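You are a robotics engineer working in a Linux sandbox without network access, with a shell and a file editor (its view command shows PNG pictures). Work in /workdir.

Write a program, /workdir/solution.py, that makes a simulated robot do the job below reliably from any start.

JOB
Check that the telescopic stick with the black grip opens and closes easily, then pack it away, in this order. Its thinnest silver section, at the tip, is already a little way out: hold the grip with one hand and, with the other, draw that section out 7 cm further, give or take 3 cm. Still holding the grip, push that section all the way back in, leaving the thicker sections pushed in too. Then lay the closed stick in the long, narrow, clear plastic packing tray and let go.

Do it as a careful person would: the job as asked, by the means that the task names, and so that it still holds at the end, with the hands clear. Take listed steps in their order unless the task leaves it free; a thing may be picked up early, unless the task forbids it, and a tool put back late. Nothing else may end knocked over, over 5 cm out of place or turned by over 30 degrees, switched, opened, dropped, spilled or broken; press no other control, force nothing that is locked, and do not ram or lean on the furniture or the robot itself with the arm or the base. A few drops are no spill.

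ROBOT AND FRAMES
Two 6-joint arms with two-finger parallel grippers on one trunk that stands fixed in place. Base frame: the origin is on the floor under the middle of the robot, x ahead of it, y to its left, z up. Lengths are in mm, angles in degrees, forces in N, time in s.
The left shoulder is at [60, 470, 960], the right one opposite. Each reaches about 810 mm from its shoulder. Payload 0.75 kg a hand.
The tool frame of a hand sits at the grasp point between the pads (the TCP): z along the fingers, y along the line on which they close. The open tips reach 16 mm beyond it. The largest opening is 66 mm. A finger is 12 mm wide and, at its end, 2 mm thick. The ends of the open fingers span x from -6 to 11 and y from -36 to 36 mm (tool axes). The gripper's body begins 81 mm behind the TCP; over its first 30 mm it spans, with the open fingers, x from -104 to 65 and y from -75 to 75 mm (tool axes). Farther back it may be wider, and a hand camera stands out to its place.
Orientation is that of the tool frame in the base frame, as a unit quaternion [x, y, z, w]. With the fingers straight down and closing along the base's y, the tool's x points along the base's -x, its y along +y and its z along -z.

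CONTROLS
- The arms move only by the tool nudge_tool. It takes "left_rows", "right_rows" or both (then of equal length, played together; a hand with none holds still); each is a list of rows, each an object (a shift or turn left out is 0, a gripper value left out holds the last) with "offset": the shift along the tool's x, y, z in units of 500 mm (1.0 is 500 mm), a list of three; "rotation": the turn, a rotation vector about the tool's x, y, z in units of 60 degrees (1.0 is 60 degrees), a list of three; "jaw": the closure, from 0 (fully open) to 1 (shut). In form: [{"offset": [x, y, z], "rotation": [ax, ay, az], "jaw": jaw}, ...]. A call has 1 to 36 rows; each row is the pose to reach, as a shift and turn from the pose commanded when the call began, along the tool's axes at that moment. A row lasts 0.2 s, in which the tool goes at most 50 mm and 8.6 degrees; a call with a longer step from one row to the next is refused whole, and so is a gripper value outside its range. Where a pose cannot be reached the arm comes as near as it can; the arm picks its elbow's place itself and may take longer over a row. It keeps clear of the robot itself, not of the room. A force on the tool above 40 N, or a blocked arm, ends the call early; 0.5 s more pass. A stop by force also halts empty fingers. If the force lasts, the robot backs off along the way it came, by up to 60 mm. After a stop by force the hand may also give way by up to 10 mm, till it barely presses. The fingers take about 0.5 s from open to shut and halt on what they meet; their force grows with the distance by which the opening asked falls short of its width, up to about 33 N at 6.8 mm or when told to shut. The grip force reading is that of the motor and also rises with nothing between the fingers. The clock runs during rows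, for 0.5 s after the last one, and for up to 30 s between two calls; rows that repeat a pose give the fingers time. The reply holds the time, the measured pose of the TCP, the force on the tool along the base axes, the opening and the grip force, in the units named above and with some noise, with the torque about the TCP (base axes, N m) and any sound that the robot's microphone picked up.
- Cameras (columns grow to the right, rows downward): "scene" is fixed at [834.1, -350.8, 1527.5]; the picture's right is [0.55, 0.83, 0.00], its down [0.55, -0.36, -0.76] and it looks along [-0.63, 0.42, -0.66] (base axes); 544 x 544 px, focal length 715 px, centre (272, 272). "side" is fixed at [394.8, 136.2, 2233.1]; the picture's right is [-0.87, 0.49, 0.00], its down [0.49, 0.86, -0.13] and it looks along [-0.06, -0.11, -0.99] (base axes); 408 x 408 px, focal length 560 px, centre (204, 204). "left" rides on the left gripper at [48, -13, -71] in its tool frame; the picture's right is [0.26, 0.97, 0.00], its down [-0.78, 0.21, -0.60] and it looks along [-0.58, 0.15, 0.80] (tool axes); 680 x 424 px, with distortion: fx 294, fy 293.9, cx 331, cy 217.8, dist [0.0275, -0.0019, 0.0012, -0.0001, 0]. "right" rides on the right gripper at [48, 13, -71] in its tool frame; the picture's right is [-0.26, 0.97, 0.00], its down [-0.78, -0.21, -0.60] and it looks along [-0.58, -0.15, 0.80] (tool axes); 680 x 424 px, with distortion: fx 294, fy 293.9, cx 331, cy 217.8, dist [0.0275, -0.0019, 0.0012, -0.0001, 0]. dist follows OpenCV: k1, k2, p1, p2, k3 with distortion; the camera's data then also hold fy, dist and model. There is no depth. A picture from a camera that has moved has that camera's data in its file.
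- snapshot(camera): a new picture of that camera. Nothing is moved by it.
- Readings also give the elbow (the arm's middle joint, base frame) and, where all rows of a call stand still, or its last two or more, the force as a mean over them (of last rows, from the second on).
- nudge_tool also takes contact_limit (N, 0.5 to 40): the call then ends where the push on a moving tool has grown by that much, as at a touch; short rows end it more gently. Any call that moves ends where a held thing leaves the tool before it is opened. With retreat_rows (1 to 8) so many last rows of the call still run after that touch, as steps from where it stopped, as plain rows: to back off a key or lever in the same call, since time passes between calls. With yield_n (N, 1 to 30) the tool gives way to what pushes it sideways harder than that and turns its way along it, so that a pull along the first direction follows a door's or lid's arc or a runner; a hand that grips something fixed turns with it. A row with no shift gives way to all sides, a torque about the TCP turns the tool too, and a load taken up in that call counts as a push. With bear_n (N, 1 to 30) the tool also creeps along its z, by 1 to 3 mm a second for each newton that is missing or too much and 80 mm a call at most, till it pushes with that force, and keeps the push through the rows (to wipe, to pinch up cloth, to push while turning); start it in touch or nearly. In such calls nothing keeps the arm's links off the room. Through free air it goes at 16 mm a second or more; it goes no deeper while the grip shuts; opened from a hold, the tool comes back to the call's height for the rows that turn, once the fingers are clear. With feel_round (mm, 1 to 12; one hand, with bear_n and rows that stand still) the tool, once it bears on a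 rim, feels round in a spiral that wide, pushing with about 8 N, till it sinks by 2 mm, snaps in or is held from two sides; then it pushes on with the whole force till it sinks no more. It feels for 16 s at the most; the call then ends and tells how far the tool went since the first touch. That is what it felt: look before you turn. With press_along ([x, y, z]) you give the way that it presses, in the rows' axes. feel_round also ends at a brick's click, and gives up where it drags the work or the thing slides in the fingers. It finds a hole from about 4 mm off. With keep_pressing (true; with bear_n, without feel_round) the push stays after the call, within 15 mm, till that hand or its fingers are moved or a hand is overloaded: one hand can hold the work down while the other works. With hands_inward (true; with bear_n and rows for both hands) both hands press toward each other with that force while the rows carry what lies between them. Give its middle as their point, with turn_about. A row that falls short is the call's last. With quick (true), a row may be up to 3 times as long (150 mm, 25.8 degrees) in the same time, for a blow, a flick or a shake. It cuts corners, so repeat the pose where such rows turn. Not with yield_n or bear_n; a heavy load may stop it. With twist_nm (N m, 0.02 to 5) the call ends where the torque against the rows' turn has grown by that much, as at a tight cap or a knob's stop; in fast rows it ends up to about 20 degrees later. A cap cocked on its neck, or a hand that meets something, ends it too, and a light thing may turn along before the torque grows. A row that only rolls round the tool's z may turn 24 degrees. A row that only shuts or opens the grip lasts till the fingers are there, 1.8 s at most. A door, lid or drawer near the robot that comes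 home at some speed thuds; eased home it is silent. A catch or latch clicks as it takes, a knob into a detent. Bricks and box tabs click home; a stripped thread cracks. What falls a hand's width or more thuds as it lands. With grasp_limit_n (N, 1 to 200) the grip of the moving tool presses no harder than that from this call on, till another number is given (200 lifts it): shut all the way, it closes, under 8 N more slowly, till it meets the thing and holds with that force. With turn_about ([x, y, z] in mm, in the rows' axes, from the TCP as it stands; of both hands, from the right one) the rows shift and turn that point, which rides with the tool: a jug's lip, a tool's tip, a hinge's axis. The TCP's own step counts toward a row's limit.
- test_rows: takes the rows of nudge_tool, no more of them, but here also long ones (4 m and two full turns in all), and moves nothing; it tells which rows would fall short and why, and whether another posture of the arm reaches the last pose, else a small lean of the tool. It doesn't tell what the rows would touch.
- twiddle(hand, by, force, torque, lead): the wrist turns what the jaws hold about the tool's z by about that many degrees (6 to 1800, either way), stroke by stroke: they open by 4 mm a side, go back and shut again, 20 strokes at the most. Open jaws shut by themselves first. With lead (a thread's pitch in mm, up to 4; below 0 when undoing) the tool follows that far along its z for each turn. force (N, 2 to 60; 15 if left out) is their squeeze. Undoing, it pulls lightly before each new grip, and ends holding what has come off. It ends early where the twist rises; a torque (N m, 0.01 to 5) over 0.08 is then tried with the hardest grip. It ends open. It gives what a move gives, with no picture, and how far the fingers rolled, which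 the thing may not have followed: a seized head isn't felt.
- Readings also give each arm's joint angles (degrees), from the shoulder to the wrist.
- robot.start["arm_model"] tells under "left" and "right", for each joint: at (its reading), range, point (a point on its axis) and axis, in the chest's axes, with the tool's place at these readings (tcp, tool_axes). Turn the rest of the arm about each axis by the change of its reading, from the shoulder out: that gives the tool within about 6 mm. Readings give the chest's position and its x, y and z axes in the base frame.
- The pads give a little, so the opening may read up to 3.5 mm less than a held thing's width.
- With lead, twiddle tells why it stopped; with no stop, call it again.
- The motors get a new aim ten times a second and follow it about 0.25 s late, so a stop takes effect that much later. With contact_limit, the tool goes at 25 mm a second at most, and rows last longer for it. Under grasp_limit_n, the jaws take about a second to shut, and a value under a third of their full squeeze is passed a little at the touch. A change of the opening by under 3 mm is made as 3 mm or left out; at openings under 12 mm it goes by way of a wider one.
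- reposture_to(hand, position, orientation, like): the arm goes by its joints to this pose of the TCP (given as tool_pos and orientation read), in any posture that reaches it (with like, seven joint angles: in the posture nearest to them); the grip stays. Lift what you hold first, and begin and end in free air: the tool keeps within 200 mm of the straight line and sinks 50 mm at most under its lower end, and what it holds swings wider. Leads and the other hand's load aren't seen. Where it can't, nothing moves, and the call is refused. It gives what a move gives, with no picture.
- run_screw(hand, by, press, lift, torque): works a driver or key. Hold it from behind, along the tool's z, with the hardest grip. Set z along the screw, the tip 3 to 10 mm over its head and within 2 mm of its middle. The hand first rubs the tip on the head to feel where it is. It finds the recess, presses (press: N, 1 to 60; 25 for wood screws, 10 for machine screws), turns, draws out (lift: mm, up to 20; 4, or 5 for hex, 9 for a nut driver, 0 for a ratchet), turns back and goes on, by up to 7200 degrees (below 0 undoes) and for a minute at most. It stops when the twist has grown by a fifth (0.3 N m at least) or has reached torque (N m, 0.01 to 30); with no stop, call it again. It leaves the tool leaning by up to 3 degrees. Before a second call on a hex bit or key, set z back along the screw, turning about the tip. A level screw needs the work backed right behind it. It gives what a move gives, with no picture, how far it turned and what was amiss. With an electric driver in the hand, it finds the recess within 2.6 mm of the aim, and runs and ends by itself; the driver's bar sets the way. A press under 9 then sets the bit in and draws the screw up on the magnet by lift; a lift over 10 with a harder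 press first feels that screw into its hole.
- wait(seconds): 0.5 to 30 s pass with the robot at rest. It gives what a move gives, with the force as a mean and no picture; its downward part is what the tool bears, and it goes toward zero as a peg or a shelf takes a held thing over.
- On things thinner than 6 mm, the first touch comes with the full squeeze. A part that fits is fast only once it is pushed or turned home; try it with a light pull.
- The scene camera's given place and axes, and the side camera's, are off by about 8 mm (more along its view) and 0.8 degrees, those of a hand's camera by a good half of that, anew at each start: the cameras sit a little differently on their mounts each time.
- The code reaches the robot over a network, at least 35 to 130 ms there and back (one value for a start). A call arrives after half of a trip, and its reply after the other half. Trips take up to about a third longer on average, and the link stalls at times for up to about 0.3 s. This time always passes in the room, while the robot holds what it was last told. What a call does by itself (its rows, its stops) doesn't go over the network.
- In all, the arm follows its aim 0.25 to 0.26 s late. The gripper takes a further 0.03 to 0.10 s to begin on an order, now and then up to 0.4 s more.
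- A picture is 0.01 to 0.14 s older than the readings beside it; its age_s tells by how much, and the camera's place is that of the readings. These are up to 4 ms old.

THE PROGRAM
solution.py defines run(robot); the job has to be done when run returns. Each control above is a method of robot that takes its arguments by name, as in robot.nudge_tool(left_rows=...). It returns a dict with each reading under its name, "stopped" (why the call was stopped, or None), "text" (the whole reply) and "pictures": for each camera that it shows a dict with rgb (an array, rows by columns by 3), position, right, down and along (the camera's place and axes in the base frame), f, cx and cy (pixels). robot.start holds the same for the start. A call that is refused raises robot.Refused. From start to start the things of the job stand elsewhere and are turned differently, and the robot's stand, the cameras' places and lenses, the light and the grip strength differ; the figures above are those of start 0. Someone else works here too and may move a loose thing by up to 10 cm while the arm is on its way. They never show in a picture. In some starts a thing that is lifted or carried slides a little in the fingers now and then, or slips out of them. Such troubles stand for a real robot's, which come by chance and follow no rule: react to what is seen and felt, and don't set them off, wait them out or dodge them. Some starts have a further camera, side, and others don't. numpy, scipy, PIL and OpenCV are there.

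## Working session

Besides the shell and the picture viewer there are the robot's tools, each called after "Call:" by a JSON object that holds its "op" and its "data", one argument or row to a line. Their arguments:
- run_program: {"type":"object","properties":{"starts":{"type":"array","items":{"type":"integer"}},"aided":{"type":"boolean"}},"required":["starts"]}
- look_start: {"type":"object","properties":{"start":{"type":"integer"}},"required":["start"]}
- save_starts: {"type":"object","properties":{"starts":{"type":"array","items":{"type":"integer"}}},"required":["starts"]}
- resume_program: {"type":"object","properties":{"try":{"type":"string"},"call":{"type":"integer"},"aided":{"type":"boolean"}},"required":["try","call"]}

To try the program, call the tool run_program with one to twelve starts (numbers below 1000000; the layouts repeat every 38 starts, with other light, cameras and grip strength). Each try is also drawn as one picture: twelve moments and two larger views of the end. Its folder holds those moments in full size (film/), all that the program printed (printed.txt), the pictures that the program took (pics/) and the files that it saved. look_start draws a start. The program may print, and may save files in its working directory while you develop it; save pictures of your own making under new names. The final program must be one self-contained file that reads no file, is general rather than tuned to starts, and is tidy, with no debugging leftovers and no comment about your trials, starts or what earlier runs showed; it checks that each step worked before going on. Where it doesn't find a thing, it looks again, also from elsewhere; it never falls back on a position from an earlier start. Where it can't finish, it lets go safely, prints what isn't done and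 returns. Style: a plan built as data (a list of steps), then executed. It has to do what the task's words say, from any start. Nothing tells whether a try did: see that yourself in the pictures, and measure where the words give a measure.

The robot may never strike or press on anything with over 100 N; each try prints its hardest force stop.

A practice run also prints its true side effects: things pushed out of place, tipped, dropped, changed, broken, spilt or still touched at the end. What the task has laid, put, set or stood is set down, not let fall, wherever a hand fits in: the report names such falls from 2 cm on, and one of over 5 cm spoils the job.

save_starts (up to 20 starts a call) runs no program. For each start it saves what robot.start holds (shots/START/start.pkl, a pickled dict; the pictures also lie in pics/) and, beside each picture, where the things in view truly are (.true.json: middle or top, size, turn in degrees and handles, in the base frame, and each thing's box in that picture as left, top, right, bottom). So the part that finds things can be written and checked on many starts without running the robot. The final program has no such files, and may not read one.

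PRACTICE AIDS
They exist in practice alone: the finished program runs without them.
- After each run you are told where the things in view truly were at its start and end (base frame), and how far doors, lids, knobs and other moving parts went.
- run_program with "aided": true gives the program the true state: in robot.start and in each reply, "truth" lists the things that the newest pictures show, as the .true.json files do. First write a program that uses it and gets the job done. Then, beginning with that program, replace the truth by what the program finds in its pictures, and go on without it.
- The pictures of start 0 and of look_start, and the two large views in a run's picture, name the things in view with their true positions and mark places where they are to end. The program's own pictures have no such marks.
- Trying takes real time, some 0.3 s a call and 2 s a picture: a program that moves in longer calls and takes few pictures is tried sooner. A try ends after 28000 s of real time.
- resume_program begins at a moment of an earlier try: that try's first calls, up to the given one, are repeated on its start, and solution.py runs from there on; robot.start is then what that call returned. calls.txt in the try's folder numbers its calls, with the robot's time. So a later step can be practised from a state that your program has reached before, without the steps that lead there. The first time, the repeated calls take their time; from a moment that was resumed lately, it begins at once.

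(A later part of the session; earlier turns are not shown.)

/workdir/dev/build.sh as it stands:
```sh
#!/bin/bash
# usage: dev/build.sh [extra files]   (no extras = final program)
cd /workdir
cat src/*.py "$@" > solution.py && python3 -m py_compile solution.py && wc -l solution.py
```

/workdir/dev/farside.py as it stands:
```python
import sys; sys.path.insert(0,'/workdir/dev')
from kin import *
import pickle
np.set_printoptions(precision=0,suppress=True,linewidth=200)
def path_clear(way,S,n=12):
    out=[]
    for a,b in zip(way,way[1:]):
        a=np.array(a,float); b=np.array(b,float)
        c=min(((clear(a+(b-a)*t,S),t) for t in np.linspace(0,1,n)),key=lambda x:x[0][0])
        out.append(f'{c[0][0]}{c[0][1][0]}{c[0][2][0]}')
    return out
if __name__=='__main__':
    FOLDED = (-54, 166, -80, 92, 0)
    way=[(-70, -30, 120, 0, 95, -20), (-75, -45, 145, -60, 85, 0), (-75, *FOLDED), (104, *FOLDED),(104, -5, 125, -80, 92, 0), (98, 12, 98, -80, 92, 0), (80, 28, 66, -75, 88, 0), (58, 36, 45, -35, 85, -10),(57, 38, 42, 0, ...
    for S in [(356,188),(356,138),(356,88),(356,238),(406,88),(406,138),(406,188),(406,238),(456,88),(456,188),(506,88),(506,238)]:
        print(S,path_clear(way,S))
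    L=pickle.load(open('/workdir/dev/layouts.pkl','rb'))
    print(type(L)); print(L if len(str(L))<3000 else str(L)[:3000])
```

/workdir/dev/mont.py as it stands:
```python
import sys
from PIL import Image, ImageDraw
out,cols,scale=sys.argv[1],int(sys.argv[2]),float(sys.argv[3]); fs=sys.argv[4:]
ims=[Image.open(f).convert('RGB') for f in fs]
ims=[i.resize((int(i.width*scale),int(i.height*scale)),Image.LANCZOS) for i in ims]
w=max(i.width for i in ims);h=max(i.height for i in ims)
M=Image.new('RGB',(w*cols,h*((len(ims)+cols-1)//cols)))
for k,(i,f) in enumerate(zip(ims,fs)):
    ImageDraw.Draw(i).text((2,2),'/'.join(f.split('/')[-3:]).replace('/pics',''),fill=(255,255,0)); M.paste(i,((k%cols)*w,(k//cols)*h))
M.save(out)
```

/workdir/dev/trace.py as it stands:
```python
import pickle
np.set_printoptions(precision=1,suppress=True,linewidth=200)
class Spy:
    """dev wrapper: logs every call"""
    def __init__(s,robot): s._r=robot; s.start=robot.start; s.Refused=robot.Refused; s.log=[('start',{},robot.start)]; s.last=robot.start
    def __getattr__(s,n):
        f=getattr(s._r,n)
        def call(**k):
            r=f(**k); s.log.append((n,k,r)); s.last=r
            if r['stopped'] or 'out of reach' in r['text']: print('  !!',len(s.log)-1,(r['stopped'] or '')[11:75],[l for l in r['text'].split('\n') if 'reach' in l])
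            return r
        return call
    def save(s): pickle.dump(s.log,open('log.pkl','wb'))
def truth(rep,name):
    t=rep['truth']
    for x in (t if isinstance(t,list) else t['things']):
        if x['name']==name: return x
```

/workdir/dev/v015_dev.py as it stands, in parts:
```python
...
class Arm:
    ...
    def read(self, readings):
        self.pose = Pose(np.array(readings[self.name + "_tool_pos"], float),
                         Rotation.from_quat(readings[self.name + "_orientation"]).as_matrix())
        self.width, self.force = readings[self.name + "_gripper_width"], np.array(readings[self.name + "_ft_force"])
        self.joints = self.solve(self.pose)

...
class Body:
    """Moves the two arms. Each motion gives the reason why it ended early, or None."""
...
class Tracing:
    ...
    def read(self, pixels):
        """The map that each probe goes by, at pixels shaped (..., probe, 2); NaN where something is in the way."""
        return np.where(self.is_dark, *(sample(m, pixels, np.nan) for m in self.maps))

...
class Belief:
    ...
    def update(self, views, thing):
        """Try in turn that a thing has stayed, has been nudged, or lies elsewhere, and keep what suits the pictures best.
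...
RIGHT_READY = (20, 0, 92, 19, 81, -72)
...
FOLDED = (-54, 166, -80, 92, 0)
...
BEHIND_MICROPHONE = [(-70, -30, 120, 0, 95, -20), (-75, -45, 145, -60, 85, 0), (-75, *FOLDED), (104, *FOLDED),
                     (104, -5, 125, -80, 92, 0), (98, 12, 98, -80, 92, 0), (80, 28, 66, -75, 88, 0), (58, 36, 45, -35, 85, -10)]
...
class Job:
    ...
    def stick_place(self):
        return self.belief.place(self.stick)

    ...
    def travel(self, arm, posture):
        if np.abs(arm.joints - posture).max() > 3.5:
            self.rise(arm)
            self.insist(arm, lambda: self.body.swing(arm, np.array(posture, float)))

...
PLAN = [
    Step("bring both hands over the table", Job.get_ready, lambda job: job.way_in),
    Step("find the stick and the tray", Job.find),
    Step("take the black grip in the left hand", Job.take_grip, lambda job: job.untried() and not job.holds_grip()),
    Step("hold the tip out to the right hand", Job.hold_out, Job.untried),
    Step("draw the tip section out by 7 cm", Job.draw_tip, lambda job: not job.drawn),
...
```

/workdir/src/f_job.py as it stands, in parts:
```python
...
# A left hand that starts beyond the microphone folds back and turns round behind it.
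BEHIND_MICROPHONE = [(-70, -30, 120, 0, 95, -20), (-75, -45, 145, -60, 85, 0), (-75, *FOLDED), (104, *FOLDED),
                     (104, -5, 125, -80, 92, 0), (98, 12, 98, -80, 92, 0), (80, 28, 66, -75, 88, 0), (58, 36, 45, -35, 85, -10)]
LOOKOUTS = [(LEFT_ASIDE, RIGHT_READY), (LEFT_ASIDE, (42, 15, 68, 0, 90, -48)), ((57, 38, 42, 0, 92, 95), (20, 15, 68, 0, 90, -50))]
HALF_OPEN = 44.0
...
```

```bash
cd /workdir && ls runs/016_start456028/film runs/016_start456028/pics | head -40; ls shots/28 shots/28/pics; cat shots/28/pics/*side*.true.json | head -80
```

```text
runs/016_start456028/film:
00_0s.png
01_28s.png
02_44s.png
03_62s.png
04_76s.png
05_90s.png
06_101s.png
07_112s.png
08_123s.png
09_155s.png
10_163s.png
11_181s.png

runs/016_start456028/pics:
000_left.json
000_left.png
000_right.json
000_right.png
000_scene.json
000_scene.png
000_side.json
000_side.png
021_scene.json
021_scene.png
027_right.json
027_right.png
028_scene.json
028_scene.png
031_right.json
031_right.png
032_scene.json
032_scene.png
036_right.json
036_right.png
037_scene.json
037_scene.png
039_right.json
039_right.png
040_scene.json
shots/28:
pics
start.pkl

shots/28/pics:
000_left.json
000_left.png
000_left.true.json
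000_right.json
000_right.png
000_right.true.json
000_scene.json
000_scene.png
000_scene.true.json
000_side.json
000_side.png
000_side.true.json
{"time_s": 0.0, "things": [{"name": "telescopic stick", "centre": [356.0, 188.0, 940.0], "size": [20.0, 20.0, 272.0], "yaw": -79.0, "tilt": 90, "foot_top_z": [930.0, 950.0], "handles": [[368.0, 248.0, 940.0]], "box": [177, 223, 204, 372]}, {"name": "stick tip section", "centre": [342.0, 113.0, 940.0], "handles": [[319.0, -5.0, 940.0]], "moves": "slides", "axis": [-0.19, -0.98, 0.0], "now": 35.0, "shut_open": [0.0, 218.0], "box": [174, 185, 183, 215]}, {"name": "clear packing tray", "centre": [482.0, 135.0, 937.0], "size": [330.0, 36.0, 15.0], "yaw": -96.0, "tilt": 0, "foot_top_z": [930.0, 944.0], "box": [91, 201, 144, 379]}, {"name": "warranty card", "centre": [297.0, 555.0, 930.0], "size": [88.0, 50.0, 0.0], "yaw": 107.0, "tilt": 0, "foot_top_z": [930.0, 930.0]}, {"name": "specification leaflet", "centre": [336.0, 599.0, 931.0], "corners": [[262.0, 555.0, 931.0], [401.0, 542.0, 930.0], [410.0, 639.0, 934.0], [271.0, 652.0, 933.0]], "top_z": 934.0, "own_corners": [[401.0, 542.0, 930.0], [402.0, 557.0, 931.0], [263.0, 570.0, 931.0], [262.0, 555.0, 931.0]], "lies_open": 0.57}, {"name": "microphone lead", "centre": [264.0, 617.0, 1211.0], "corners": [[258.0, 679.0, 1327.0], [250.0, 512.0, 1175.0], [262.0, 521.0, 1161.0], [265.0, 673.0, 1284.0]], "top_z": 1349.0}, {"name": "camera box", "centre": [449.0, 740.0, 976.0], "size": [156.0, 44.0, 93.0], "yaw": -1.0, "tilt": 0, "foot_top_z": [930.0, 1023.0]}, {"name": "zip case", "centre": [404.0, 492.0, 940.0], "size": [83.0, 148.0, 19.0], "yaw": 95.0, "tilt": 0, "foot_top_z": [930.0, 949.0]}, {"name": "case zip", "centre": [454.0, 546.0, 948.0], "handles": [[457.0, 548.0, 948.0]], "moves":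 "slides", "axis": [-1.0, -0.09, 0.0], "now": 0.0, "shut_open": [104.0, 0.0]}, {"name": "user guide leaflet", "centre": [477.0, 611.0, 931.0], "corners": [[404.0, 564.0, 930.0], [544.0, 557.0, 930.0], [549.0, 654.0, 933.0], [409.0, 661.0, 933.0]], "top_z": 933.0, "own_corners": [[544.0, 557.0, 930.0], [545.0, 572.0, 930.0], [405.0, 579.0, 930.0], [404.0, 564.0, 930.0]], "lies_open": 0.57}, {"name": "microphone", "centre": [186.0, 461.0, 1254.0], "handles": [[210.0, 480.0, 1225.0]], "moves": "turns", "axis": [0.24, 0.72, 0.65], "pivot": [179.0, 456.0, 1262.0], "now": 0.0, "shut_open": [0.0, 25.0]}, {"name": "white charging lead", "centre": [395.0, 425.0, 940.0], "corners": [[361.0, 418.0, 940.0], [359.0, 407.0, 943.0], [440.0, 420.0, 944.0], [433.0, 434.0, 941.0]], "top_z": 944.0}, {"name": "zip case lid", "centre": [412.0, 405.0, 945.0], "handles": [[416.0, 367.0, 964.0]], "moves": "turns", "axis": [1.0, 0.09, 0.0], "pivot": [408.0, 450.0, 949.0], "now": 167.3, "shut_open": [0.0, 178.0], "box": [169, 386, 238, 408]}, {"name": "lid pocket cord", "centre": [416.0, 407.0, 950.0], "corners": [[413.0, 443.0, 946.0], [420.0, 371.0, 955.0], [420.0, 371.0, 955.0], [413.0, 443.0, 946.0]], "top_z": 955.0}, {"name": "microphone bracket", "centre": [201.0, 541.0, 1335.0], "handles": [[201.0, 516.0, 1317.0]], "moves": "turns", "axis": [0.84, -0.54, 0.0], "pivot": [205.0, 599.0, 1368.0], "now": 0.0, "shut_open": [0.0, -25.0]}, {"name": "big white plug", "centre": [449.0, 435.0, 941.0], "size": [8.0, 15.0, 20.0], "yaw": 95.0, "tilt": 90, "foot_top_z": [936.0, 946.0]}]}
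```

```bash
cd /workdir && cat > dev/e20.py <<'EOF'

def run(robot):
    robot=Spy(robot); job=Job(robot); L=job.left
    def mic(tag,cam='side'):
        r=robot.snapshot(camera=cam)
        m=truth(r,'microphone'); b=truth(r,'microphone bracket')
        print(len(robot.log)-1,tag,np.round(L.joints),m and m['now'],b and b['now'],L.force)
    job.travel(job.right,RIGHT_READY)
    for p in BEHIND_MICROPHONE[:3]: job.travel(L,p)
    mic('folded')
    for w in (122,112):
        job.travel(L,(w,*FOLDED))
        for q2,q3 in ((-30,152),(-20,146),(-11,140),(-2,128),(12,98)):
            job.travel(L,(w,q2,q3,-80,92,0)); mic(f'w{w}')
            if q2==-11: robot.snapshot(camera='scene')
        if w==122:
            job.travel(L,(w,-11,140,-80,92,0)); job.travel(L,(w,*FOLDED)); mic('back')
    robot.save()
EOF
dev/build.sh dev/trace.py dev/e20.py
```

```text
1355 solution.py
```

Call:
{"op": "run_program", "data": {
  "starts": [456028],
  "aided": true
}}

```text
start 456028: the program ran to its end; ended at 46 s after 33 calls; force stops 0; side effects: none; picture: runs/017_start456028/film.png
truly, at the start (base frame, mm): telescopic stick middle [356.0, 188.0, 940.0], turned -79.0 degrees; stick tip section middle [342.0, 113.0, 940.0], slid to 35.0 (shut 0.0, open 218.0); clear packing tray middle [482.0, 135.0, 937.0], turned -96.0 degrees; warranty card middle [297.0, 555.0, 930.0], turned 107.0 degrees; specification leaflet middle [336.0, 599.0, 931.0], its own corners [[401.0, 542.0, 930.0], [402.0, 557.0, 931.0], [263.0, 570.0, 931.0], [262.0, 555.0, 931.0]], 57% lying open; microphone lead middle [263.0, 617.0, 1211.0]; camera box middle [449.0, 740.0, 976.0], turned -1.0 degrees; zip case middle [404.0, 492.0, 940.0], turned 95.0 degrees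; case zip middle [454.0, 546.0, 948.0], slid to 0.0 (shut 104.0, open 0.0); user guide leaflet middle [477.0, 611.0, 931.0], its own corners [[544.0, 557.0, 930.0], [545.0, 572.0, 930.0], [405.0, 579.0, 930.0], [404.0, 564.0, 930.0]], 57% lying open; microphone mute switch middle [219.0, 454.0, 1249.0], slid to 0.0 (shut 0.0, open 10.0); microphone middle [186.0, 462.0, 1254.0], turned to 0.1 degrees (shut 0.0, open 25.0); white charging lead middle [395.0, 425.0, 940.0]; stick fourth section middle [352.0, 168.0, 940.0], slid to 0.0 (shut 0.0, open 218.0); stick third section middle [353.0, 172.0, 940.0], slid to 0.0 (shut 0.0, open 218.0); stick second section middle [354.0, 176.0, 940.0], slid to 0.0 (shut 0.0, open 218.0)
truly, at the end (base frame, mm): telescopic stick middle [356.0, 188.0, 940.0], turned -79.0 degrees; stick tip section middle [342.0, 113.0, 940.0], slid to 35.0 (shut 0.0, open 218.0); clear packing tray middle [482.0, 135.0, 937.0], turned -96.0 degrees; mirror tip middle [595.0, -125.0, 952.0], turned 68.0 degrees; practice drain pipe middle [648.0, -440.0, 990.0], turned 90.0 degrees; magnet tip middle [610.0, -80.0, 956.0], turned 63.0 degrees; hook tip middle [595.0, -35.0, 960.0], turned 59.0 degrees; stick third section middle [353.0, 172.0, 940.0], slid to 0.0 (shut 0.0, open 218.0); stick second section middle [354.0, 176.0, 940.0], slid to 0.0 (shut 0.0, open 218.0); stick first section middle [354.0, 180.0, 940.0], slid to 0.0 (shut 0.0, open 218.0); practice wall middle [410.0, -660.0, 1080.0], turned 90.0 degrees; practice wall hatch middle [470.0, -658.0, 1014.0], turned to 0.0 degrees (shut 0.0, open 130.0); steel parts dish middle [720.0, -35.0, 944.0], turned 90.0 degrees; foam windscreen middle [151.0, 430.0, 1298.0], turned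 84.0 degrees; moisture meter middle [618.0, -640.0, 942.0], turned 100.0 degrees
truly, parts that move: stick tip section slides from 0 (shut) to 218 (open) mm: 35 at the start, 35 to 35 on the way, 35 at the end; case zip slides from 104 (shut) to 0 (open) mm: 0 at the start, 0 to 0 on the way, 0 at the end; microphone mute switch slides from 0 (shut) to 10 (open) mm: 0 at the start, 0 to 0 on the way, 0 at the end; microphone turns from 0 (shut) to 25 (open) degrees: 0.1 at the start, 0.1 to 0.3 on the way, 0.3 at the end; stick fourth section slides from 0 (shut) to 218 (open) mm: 0 at the start, 0 to 0 on the way, 0 at the end; stick third section slides from 0 (shut) to 218 (open) mm: 0 at the start, 0 to 0 on the way, 0 at the end; stick second section slides from 0 (shut) to 218 (open) mm: 0 at the start, 0 to 0 on the way, 0 at the end; microphone bracket turns from 0 (shut) to -25 (open) degrees: 0 at the start, 0 to 0 on the way, 0 at the end
5 folded [-75. -53. 166. -80.  92.   1.] 0.1 0.0 [ 3.2 10.1  2.5]
9 w122 [122. -31. 152. -80.  92.  -0.] 0.1 None [ 7.7  6.9 -4.5]
11 w122 [122. -20. 146. -80.  92.  -0.] 0.1 None [ 6.7  8.7 -1.7]
13 w122 [122. -11. 140. -80.  92.  -0.] 0.2 None [ 7.9  9.8 -0.7]
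16 w122 [122.  -2. 128. -80.  92.  -0.] 0.2 None [ 6.7 10.7  0.9]
18 w122 [122.  12.  98. -80.  92.  -0.] None None [ 6.3 11.8 -2.1]
21 back [121. -54. 166. -80.  91.   1.] 0.3 None [-2.4 -7.4  2.8]
24 w112 [112. -30. 153. -80.  92.   1.] 0.3 None [ 6.5  8.4 -2.7]
26 w112 [112. -20. 146. -80.  92.  -1.] 0.3 None [ 3.6 10.4 -2.5]
28 w112 [112. -11. 140. -80.  92.  -1.] 0.3 None [ 4.5 11.4 -0.8]
31 w112 [112.  -2. 128. -80.  92.  -0.] 0.3 None [ 5.4 12.  -0.9]
33 w112 [112.  13.  97. -80.  92.  -0.] None None [ 6.4 15.4 -2.4]
```

```bash
cd /workdir && python3 - <<'EOF'
import pickle,glob
def truth(rep,name):
    t=rep['truth']
    for x in (t if isinstance(t,list) else t['things']):
        if x['name']==name: return x
for d in ['runs/016_start456028','runs/017_start456028','runs/015_start0','runs/014_start10','runs/016_start666']+glob.glob('runs/006*'):
    try: log=pickle.load(open(d+'/log.pkl','rb'))
    except Exception as e: print(d,e); continue
    s=[];t=0;last=None
    for i,(n,k,r) in enumerate(log):
        t=r.get('time_s',t)
        if 'truth' in r:
            m=truth(r,'microphone')
            if m and m['now']!=last: s.append((i,t,m['now'])); last=m['now']
    print(d,s,'end',t)
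EOF
python3 dev/mont.py /tmp/m.png 3 1.5 runs/017_start456028/pics/*side.png 2>/dev/null; ls runs/017_start456028/pics | grep png
```

```text
runs/016_start456028 [(0, 0.0, 0.1), (6, 23.8, 1.2)] end 181.0
runs/017_start456028 [(0, 0.0, 0.1), (12, 26.9, 0.2), (19, 33.4, 0.3)] end 45.7
runs/015_start0 [(0, 0.0, 0.0)] end 145.5
runs/014_start10 [(0, 0.0, 0.0)] end 216.9
runs/016_start666 [(0, 0.0, 0.0)] end 129.3
runs/006_start28 [(0, 0.0, 0.0)] end 41.9
runs/006_start21 [(0, 0.0, 0.0)] end 41.1
000_left.png
000_right.png
000_scene.png
000_side.png
007_side.png
012_side.png
014_side.png
017_side.png
018_scene.png
020_side.png
022_side.png
026_side.png
030_side.png
032_side.png
034_side.png
035_scene.png
037_side.png
039_side.png
```

```bash
cd /workdir && python3 dev/mont.py /tmp/m.png 2 1.3 runs/017_start456028/pics/017_side.png runs/017_start456028/pics/034_side.png runs/017_start456028/pics/018_scene.png runs/017_start456028/pics/035_scene.png
```

```text
(no output)
```

View /tmp/m.png

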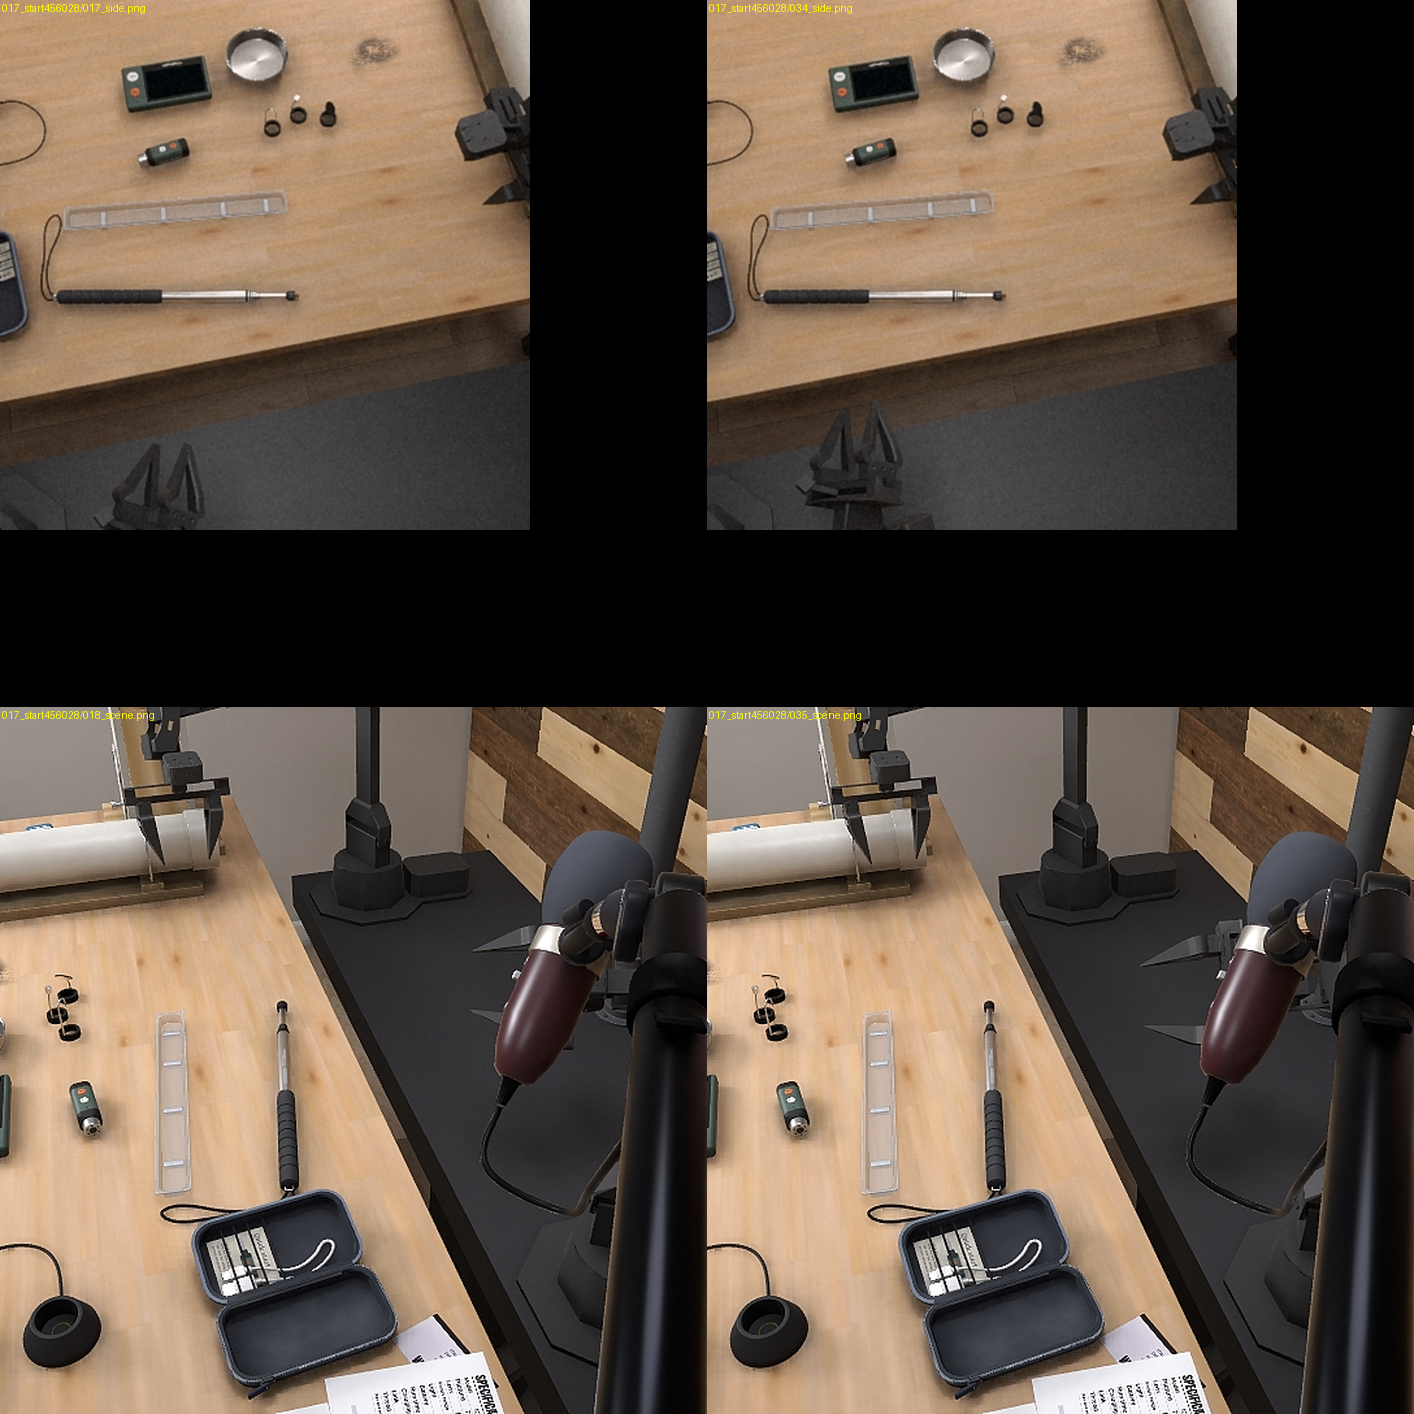

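```bash
cd /workdir && python3 - <<'EOF'
import re
p='src/f_job.py'; s=open(p).read()
old=s[s.index('BEHIND_MICROPHONE = ['):s.index('LOOKOUTS = ')]
new='''BEHIND_MICROPHONE = [(-70, -30, 120, 0, 95, -20), (-75, -45, 145, -60, 85, 0), (-75, *FOLDED), (112, *FOLDED),
                     (112, -11, 140, -80, 92, 0), (112, 10, 102, -80, 92, 0), (80, 28, 66, -75, 88, 0), (58, 36, 45, -35, 85, -10)]
'''
open(p,'w').write(s.replace(old,new))
EOF
cd dev && python3 - <<'EOF'
from farside import *
FOLDED = (-54, 166, -80, 92, 0)
way=[(-70, -30, 120, 0, 95, -20), (-75, -45, 145, -60, 85, 0), (-75, *FOLDED), (112, *FOLDED),(112, -11, 140, -80, 92, 0), (112, 10, 102, -80, 92, 0), (80, 28, 66, -75, 88, 0), (58, 36, 45, -35, 85, -10),(57, 38, 42, 0, 92, -33)]
for S in [(356,188),(356,138),(356,238),(406,138),(406,188),(456,138),(456,188),(506,188)]:
    print(S,path_clear(way,S))
EOF
cd ..
```

```text
(356, 188) ['35ff', '79ff', '55hb', '10ff', '9ff', '42uf', '71uf', '83uf']
(356, 138) ['34ff', '76ff', '49hl', '37ff', '29ff', '36uf', '37uf', '46uf']
(356, 238) ['28ff', '77ff', '57fl', '-6ff', '3uf', '58uf', '113uf', '124uf']
(406, 138) ['77ff', '111ff', '74hl', '77ff', '73ff', '71uf', '50uf', '50uf']
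(406, 188) ['78ff', '117ff', '77hb', '55ff', '55ff', '90uf', '84uf', '84uf']
(456, 138) ['125ff', '154ff', '104hl', '119ff', '119ff', '111uf', '75uf', '75uf']
(456, 188) ['125ff', '158ff', '108hb', '100ff', '103ff', '132uf', '102uf', '102uf']
(506, 188) ['173ff', '202ff', '133hb', '146ff', '152ff', '174uf', '133uf', '133uf']
```

```bash
cd /workdir && cat > dev/mkdrop.py <<'EOF'
"""usage: mkdrop.py start:step:nth ...  -> dev/drop.py (drops the stick after the nth move of the holder within a step)"""
import sys,pickle
tab=[]
for a in sys.argv[1:]:
    n,step,k=a.split(':'); s=pickle.load(open(f'/workdir/shots/{n}/start.pkl','rb'))
    tab.append((list(s['left_tool_pos'])+list(s['right_tool_pos']),step,int(k)))
open('/workdir/dev/drop.py','w').write(f'''
_TAB={tab!r}
_D={{'step':None,'n':0,'done':False,'job':None}}
def _mark(f,name):
    def g(job):
        _D.update(step=name,n=0,job=job); f(job)
    return g
for _s,_n in zip(PLAN,['ready','find','grip','hold_out','draw','push','for_tray','pack','check']): _s.action=_mark(_s.action,_n)
_send=Body.send
def _send2(self,arm,rows):
    r=_send(self,arm,rows); job=_D['job']; st=self.robot.start
    key=np.r_[st['left_tool_pos'],st['right_tool_pos']]
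    _,step,k=min(_TAB,key=lambda t:np.linalg.norm(key-t[0]))
    if job and job.stick.holder and _D['step']==step and not _D['done']:
        _D['n']+=1
        if _D['n']==k:
            _D['done']=True; h=job.stick.holder; print('DROP at',step,k,'#',len(_R[0].log)-1,job.stick_place().p)
            z={{"offset":[0,0,0],"rotation":[0,0,0]}}
            _send(self,h,[dict(z,jaw=0.5)]*3); _send(self,h,[dict(z,jaw=1.0)]*2); print('width after',h.width)
    return r
Body.send=_send2
''')
EOF
python3 dev/mkdrop.py 0:hold_out:1 1:draw:3 2:push:1 4:pack:3 5:pack:6 6:push:3 && dev/build.sh dev/trace.py dev/hook.py dev/drop.py; grep -n "== \|move\|close_on\|carry\|lift\|slide" runs/015_start4/dbg.txt | cut -c1-110 | tail -45
```

```text
1413 solution.py
1:== get_ready #0 t0.0 cal[] 
2:== find #6 t15.4 cal[] play [0.2 1.6 0.5 0.3 0.2 0.2] [0.2 1.9 0.7 0.4 0.3 0.2]
7:== take_grip #8 t15.4 cal[] 
8: > #9 close_on right 118 p32
9:   #12 move right [442.9  60.8 983.6] miss[ 0.8 -1.8  1.8] 0.2deg n2 F[ 9.9 11.2  1.1] elbow1165
14:   #17 move right [443.   64.7 983.6] miss[ 0.2  0.  -1.4] 0.3deg n2 F[-16.6 -21.6  -8.3] elbow1151
19:   #23 move right [443.   64.7 968.6] miss[-0.7  0.7  4.3] 0.4deg n2 F[-12.9 -16.3  -8. ] elbow1157
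25:   #28 move right [443.   64.6 948.5] miss[ 0.3  1.7 -0.7] 0.3deg n2 F[18.9 22.2 10. ] elbow1158
30:   #32 move right [442.7  64.3 948.5] miss[-0.2 -0.2 -0.9] 0.4deg n1 F[15.5 18.   4.3] elbow1160
37:   #37 move right [442.2  64.3 953.1] miss[-0.1 -1.6 -5.2] 0.5deg n1 F[-2.3 -1.9 -2.6] elbow1160
38: > #37 carry [470.2  14.  940.1] 939.7264513528274
39:   #38 move right [ 448.8 -107.5  946.8] miss[-0.   0.1 -0.4] 0.9deg n1 F[ 8.1  6.8 -2.7] elbow1238
40:   #39 move right [ 448.8 -107.5  947.2] miss[-0.7 -0.6 -0.2] 0.3deg n1 F[-1.2 -0.8 -5.1] elbow1238
42:   #41 move right [ 447.6 -107.4  982.1] miss[1.  0.5 2. ] 0.5deg n1 F[ 3.9  3.6 -1.9] elbow1242
47: > #45 close_on left -28 p32
48:   #47 move left [479.7  46.5 983.7] miss[ 1.2  0.3 -5.1] 0.3deg n1 F[ 0.7 -1.3 -3.8] elbow1184
53:   #51 move left [478.8  46.8 983.7] miss[-1.2  0.3  0.1] 0.3deg n1 F[-6.1  4.6 -6. ] elbow1191
58:   #55 move left [478.4  47.7 983.7] miss[-0.7 -0.9 -0.3] 0.2deg n1 F[ 7.6 -5.7  1.1] elbow1193
63:   #60 move left [478.3  47.8 968.7] miss[ 0.  -0.1  1.9] 0.1deg n1 F[ 9.2 -6.   1.5] elbow1193
68:   #65 move left [478.3  47.8 948.6] miss[ 0.4  1.2 -0.5] 0.3deg n2 F[ 7.9 -5.   2.4] elbow1193
74:== hold_out #69 t75.3 cal['left', 'right'] 
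75: > #69 lift
76:   #70 move left [479.5  48.5 975.7] miss[ 1.9  0.6 -0.9] 0.9deg n1 F[-13.9   9.6  -6.9] elbow1193
81: > #73 carry [507.3  16.1 967. ] 967.0
82:   #74 move left [507.7  50.  975.9] miss[ 0.4 -0.8 -1.8] 0.2deg n1 F[-6.6  4.1 -3.8] elbow1187
87:== draw_tip #78 t80.8 cal['left', 'right'] 
88: > #78 slide_tip 104.80715446482513 12
89: > #78 close_on right 196 p16
90:   #80 move right [ 505.8 -184.3 1010.2] miss[ 0.2  1.4 -0.4] 0.2deg n1 F[-1.   0.2 -3. ] elbow1219
95:   #84 move right [ 506.4 -184.   993.7] miss[-0.3  0.3  0.8] 0.3deg n1 F[ 3.5  2.1 -0.6] elbow1220
100:   #88 move right [ 506.3 -183.9  973.1] miss[-0.7 -1.2  0.1] 0.2deg n1 F[-7.4 -4.1 -5.5] elbow1220
110:== push_tip #98 t97.4 cal['left', 'right'] 
111: > #98 slide_tip 0.0 1.8
112: > #98 close_on right 264 p16
113:   #100 move right [ 505.2 -253.7  972.7] miss[ 0.  -0.2 -0.5] 0.3deg n2 F[15.6  4.8  4.3] elbow1235
123:== pack #111 t109.9 cal['left', 'right'] 
124:   #112 move right [ 505.6 -143.6 1002.5] miss[1.4 1.  2.7] 0.6deg n1 F[13.7  9.1  6.6] elbow1205
125: > #113 lift
126:   #114 move left [508.1  50.  975.9] miss[-1.2 -1.  -2.4] 0.5deg n1 F[15.8 -9.9  1.7] elbow1188
131: > #117 carry [631.7  77.5 956.8] 969.8571428571429
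132:   #118 move left [628.9 111.8 978.3] miss[0.5 0.8 5.1] 0.6deg n1 F[-12.4   5.5  -5.9] elbow1161
137:   #126 move left [628.3 111.9 975.2] miss[ 0.1 -0.4  1.1] 0.2deg n2 F[23.3 -9.5  2.1] elbow1162
146:   #135 move left [628.3 112.  965.2] miss[-0.9 -0.2  1.8] 0.2deg n1 F[-12.8   5.3  -9.2] elbow1163
156:== check #145 t149.1 cal['left', 'right'] 
```

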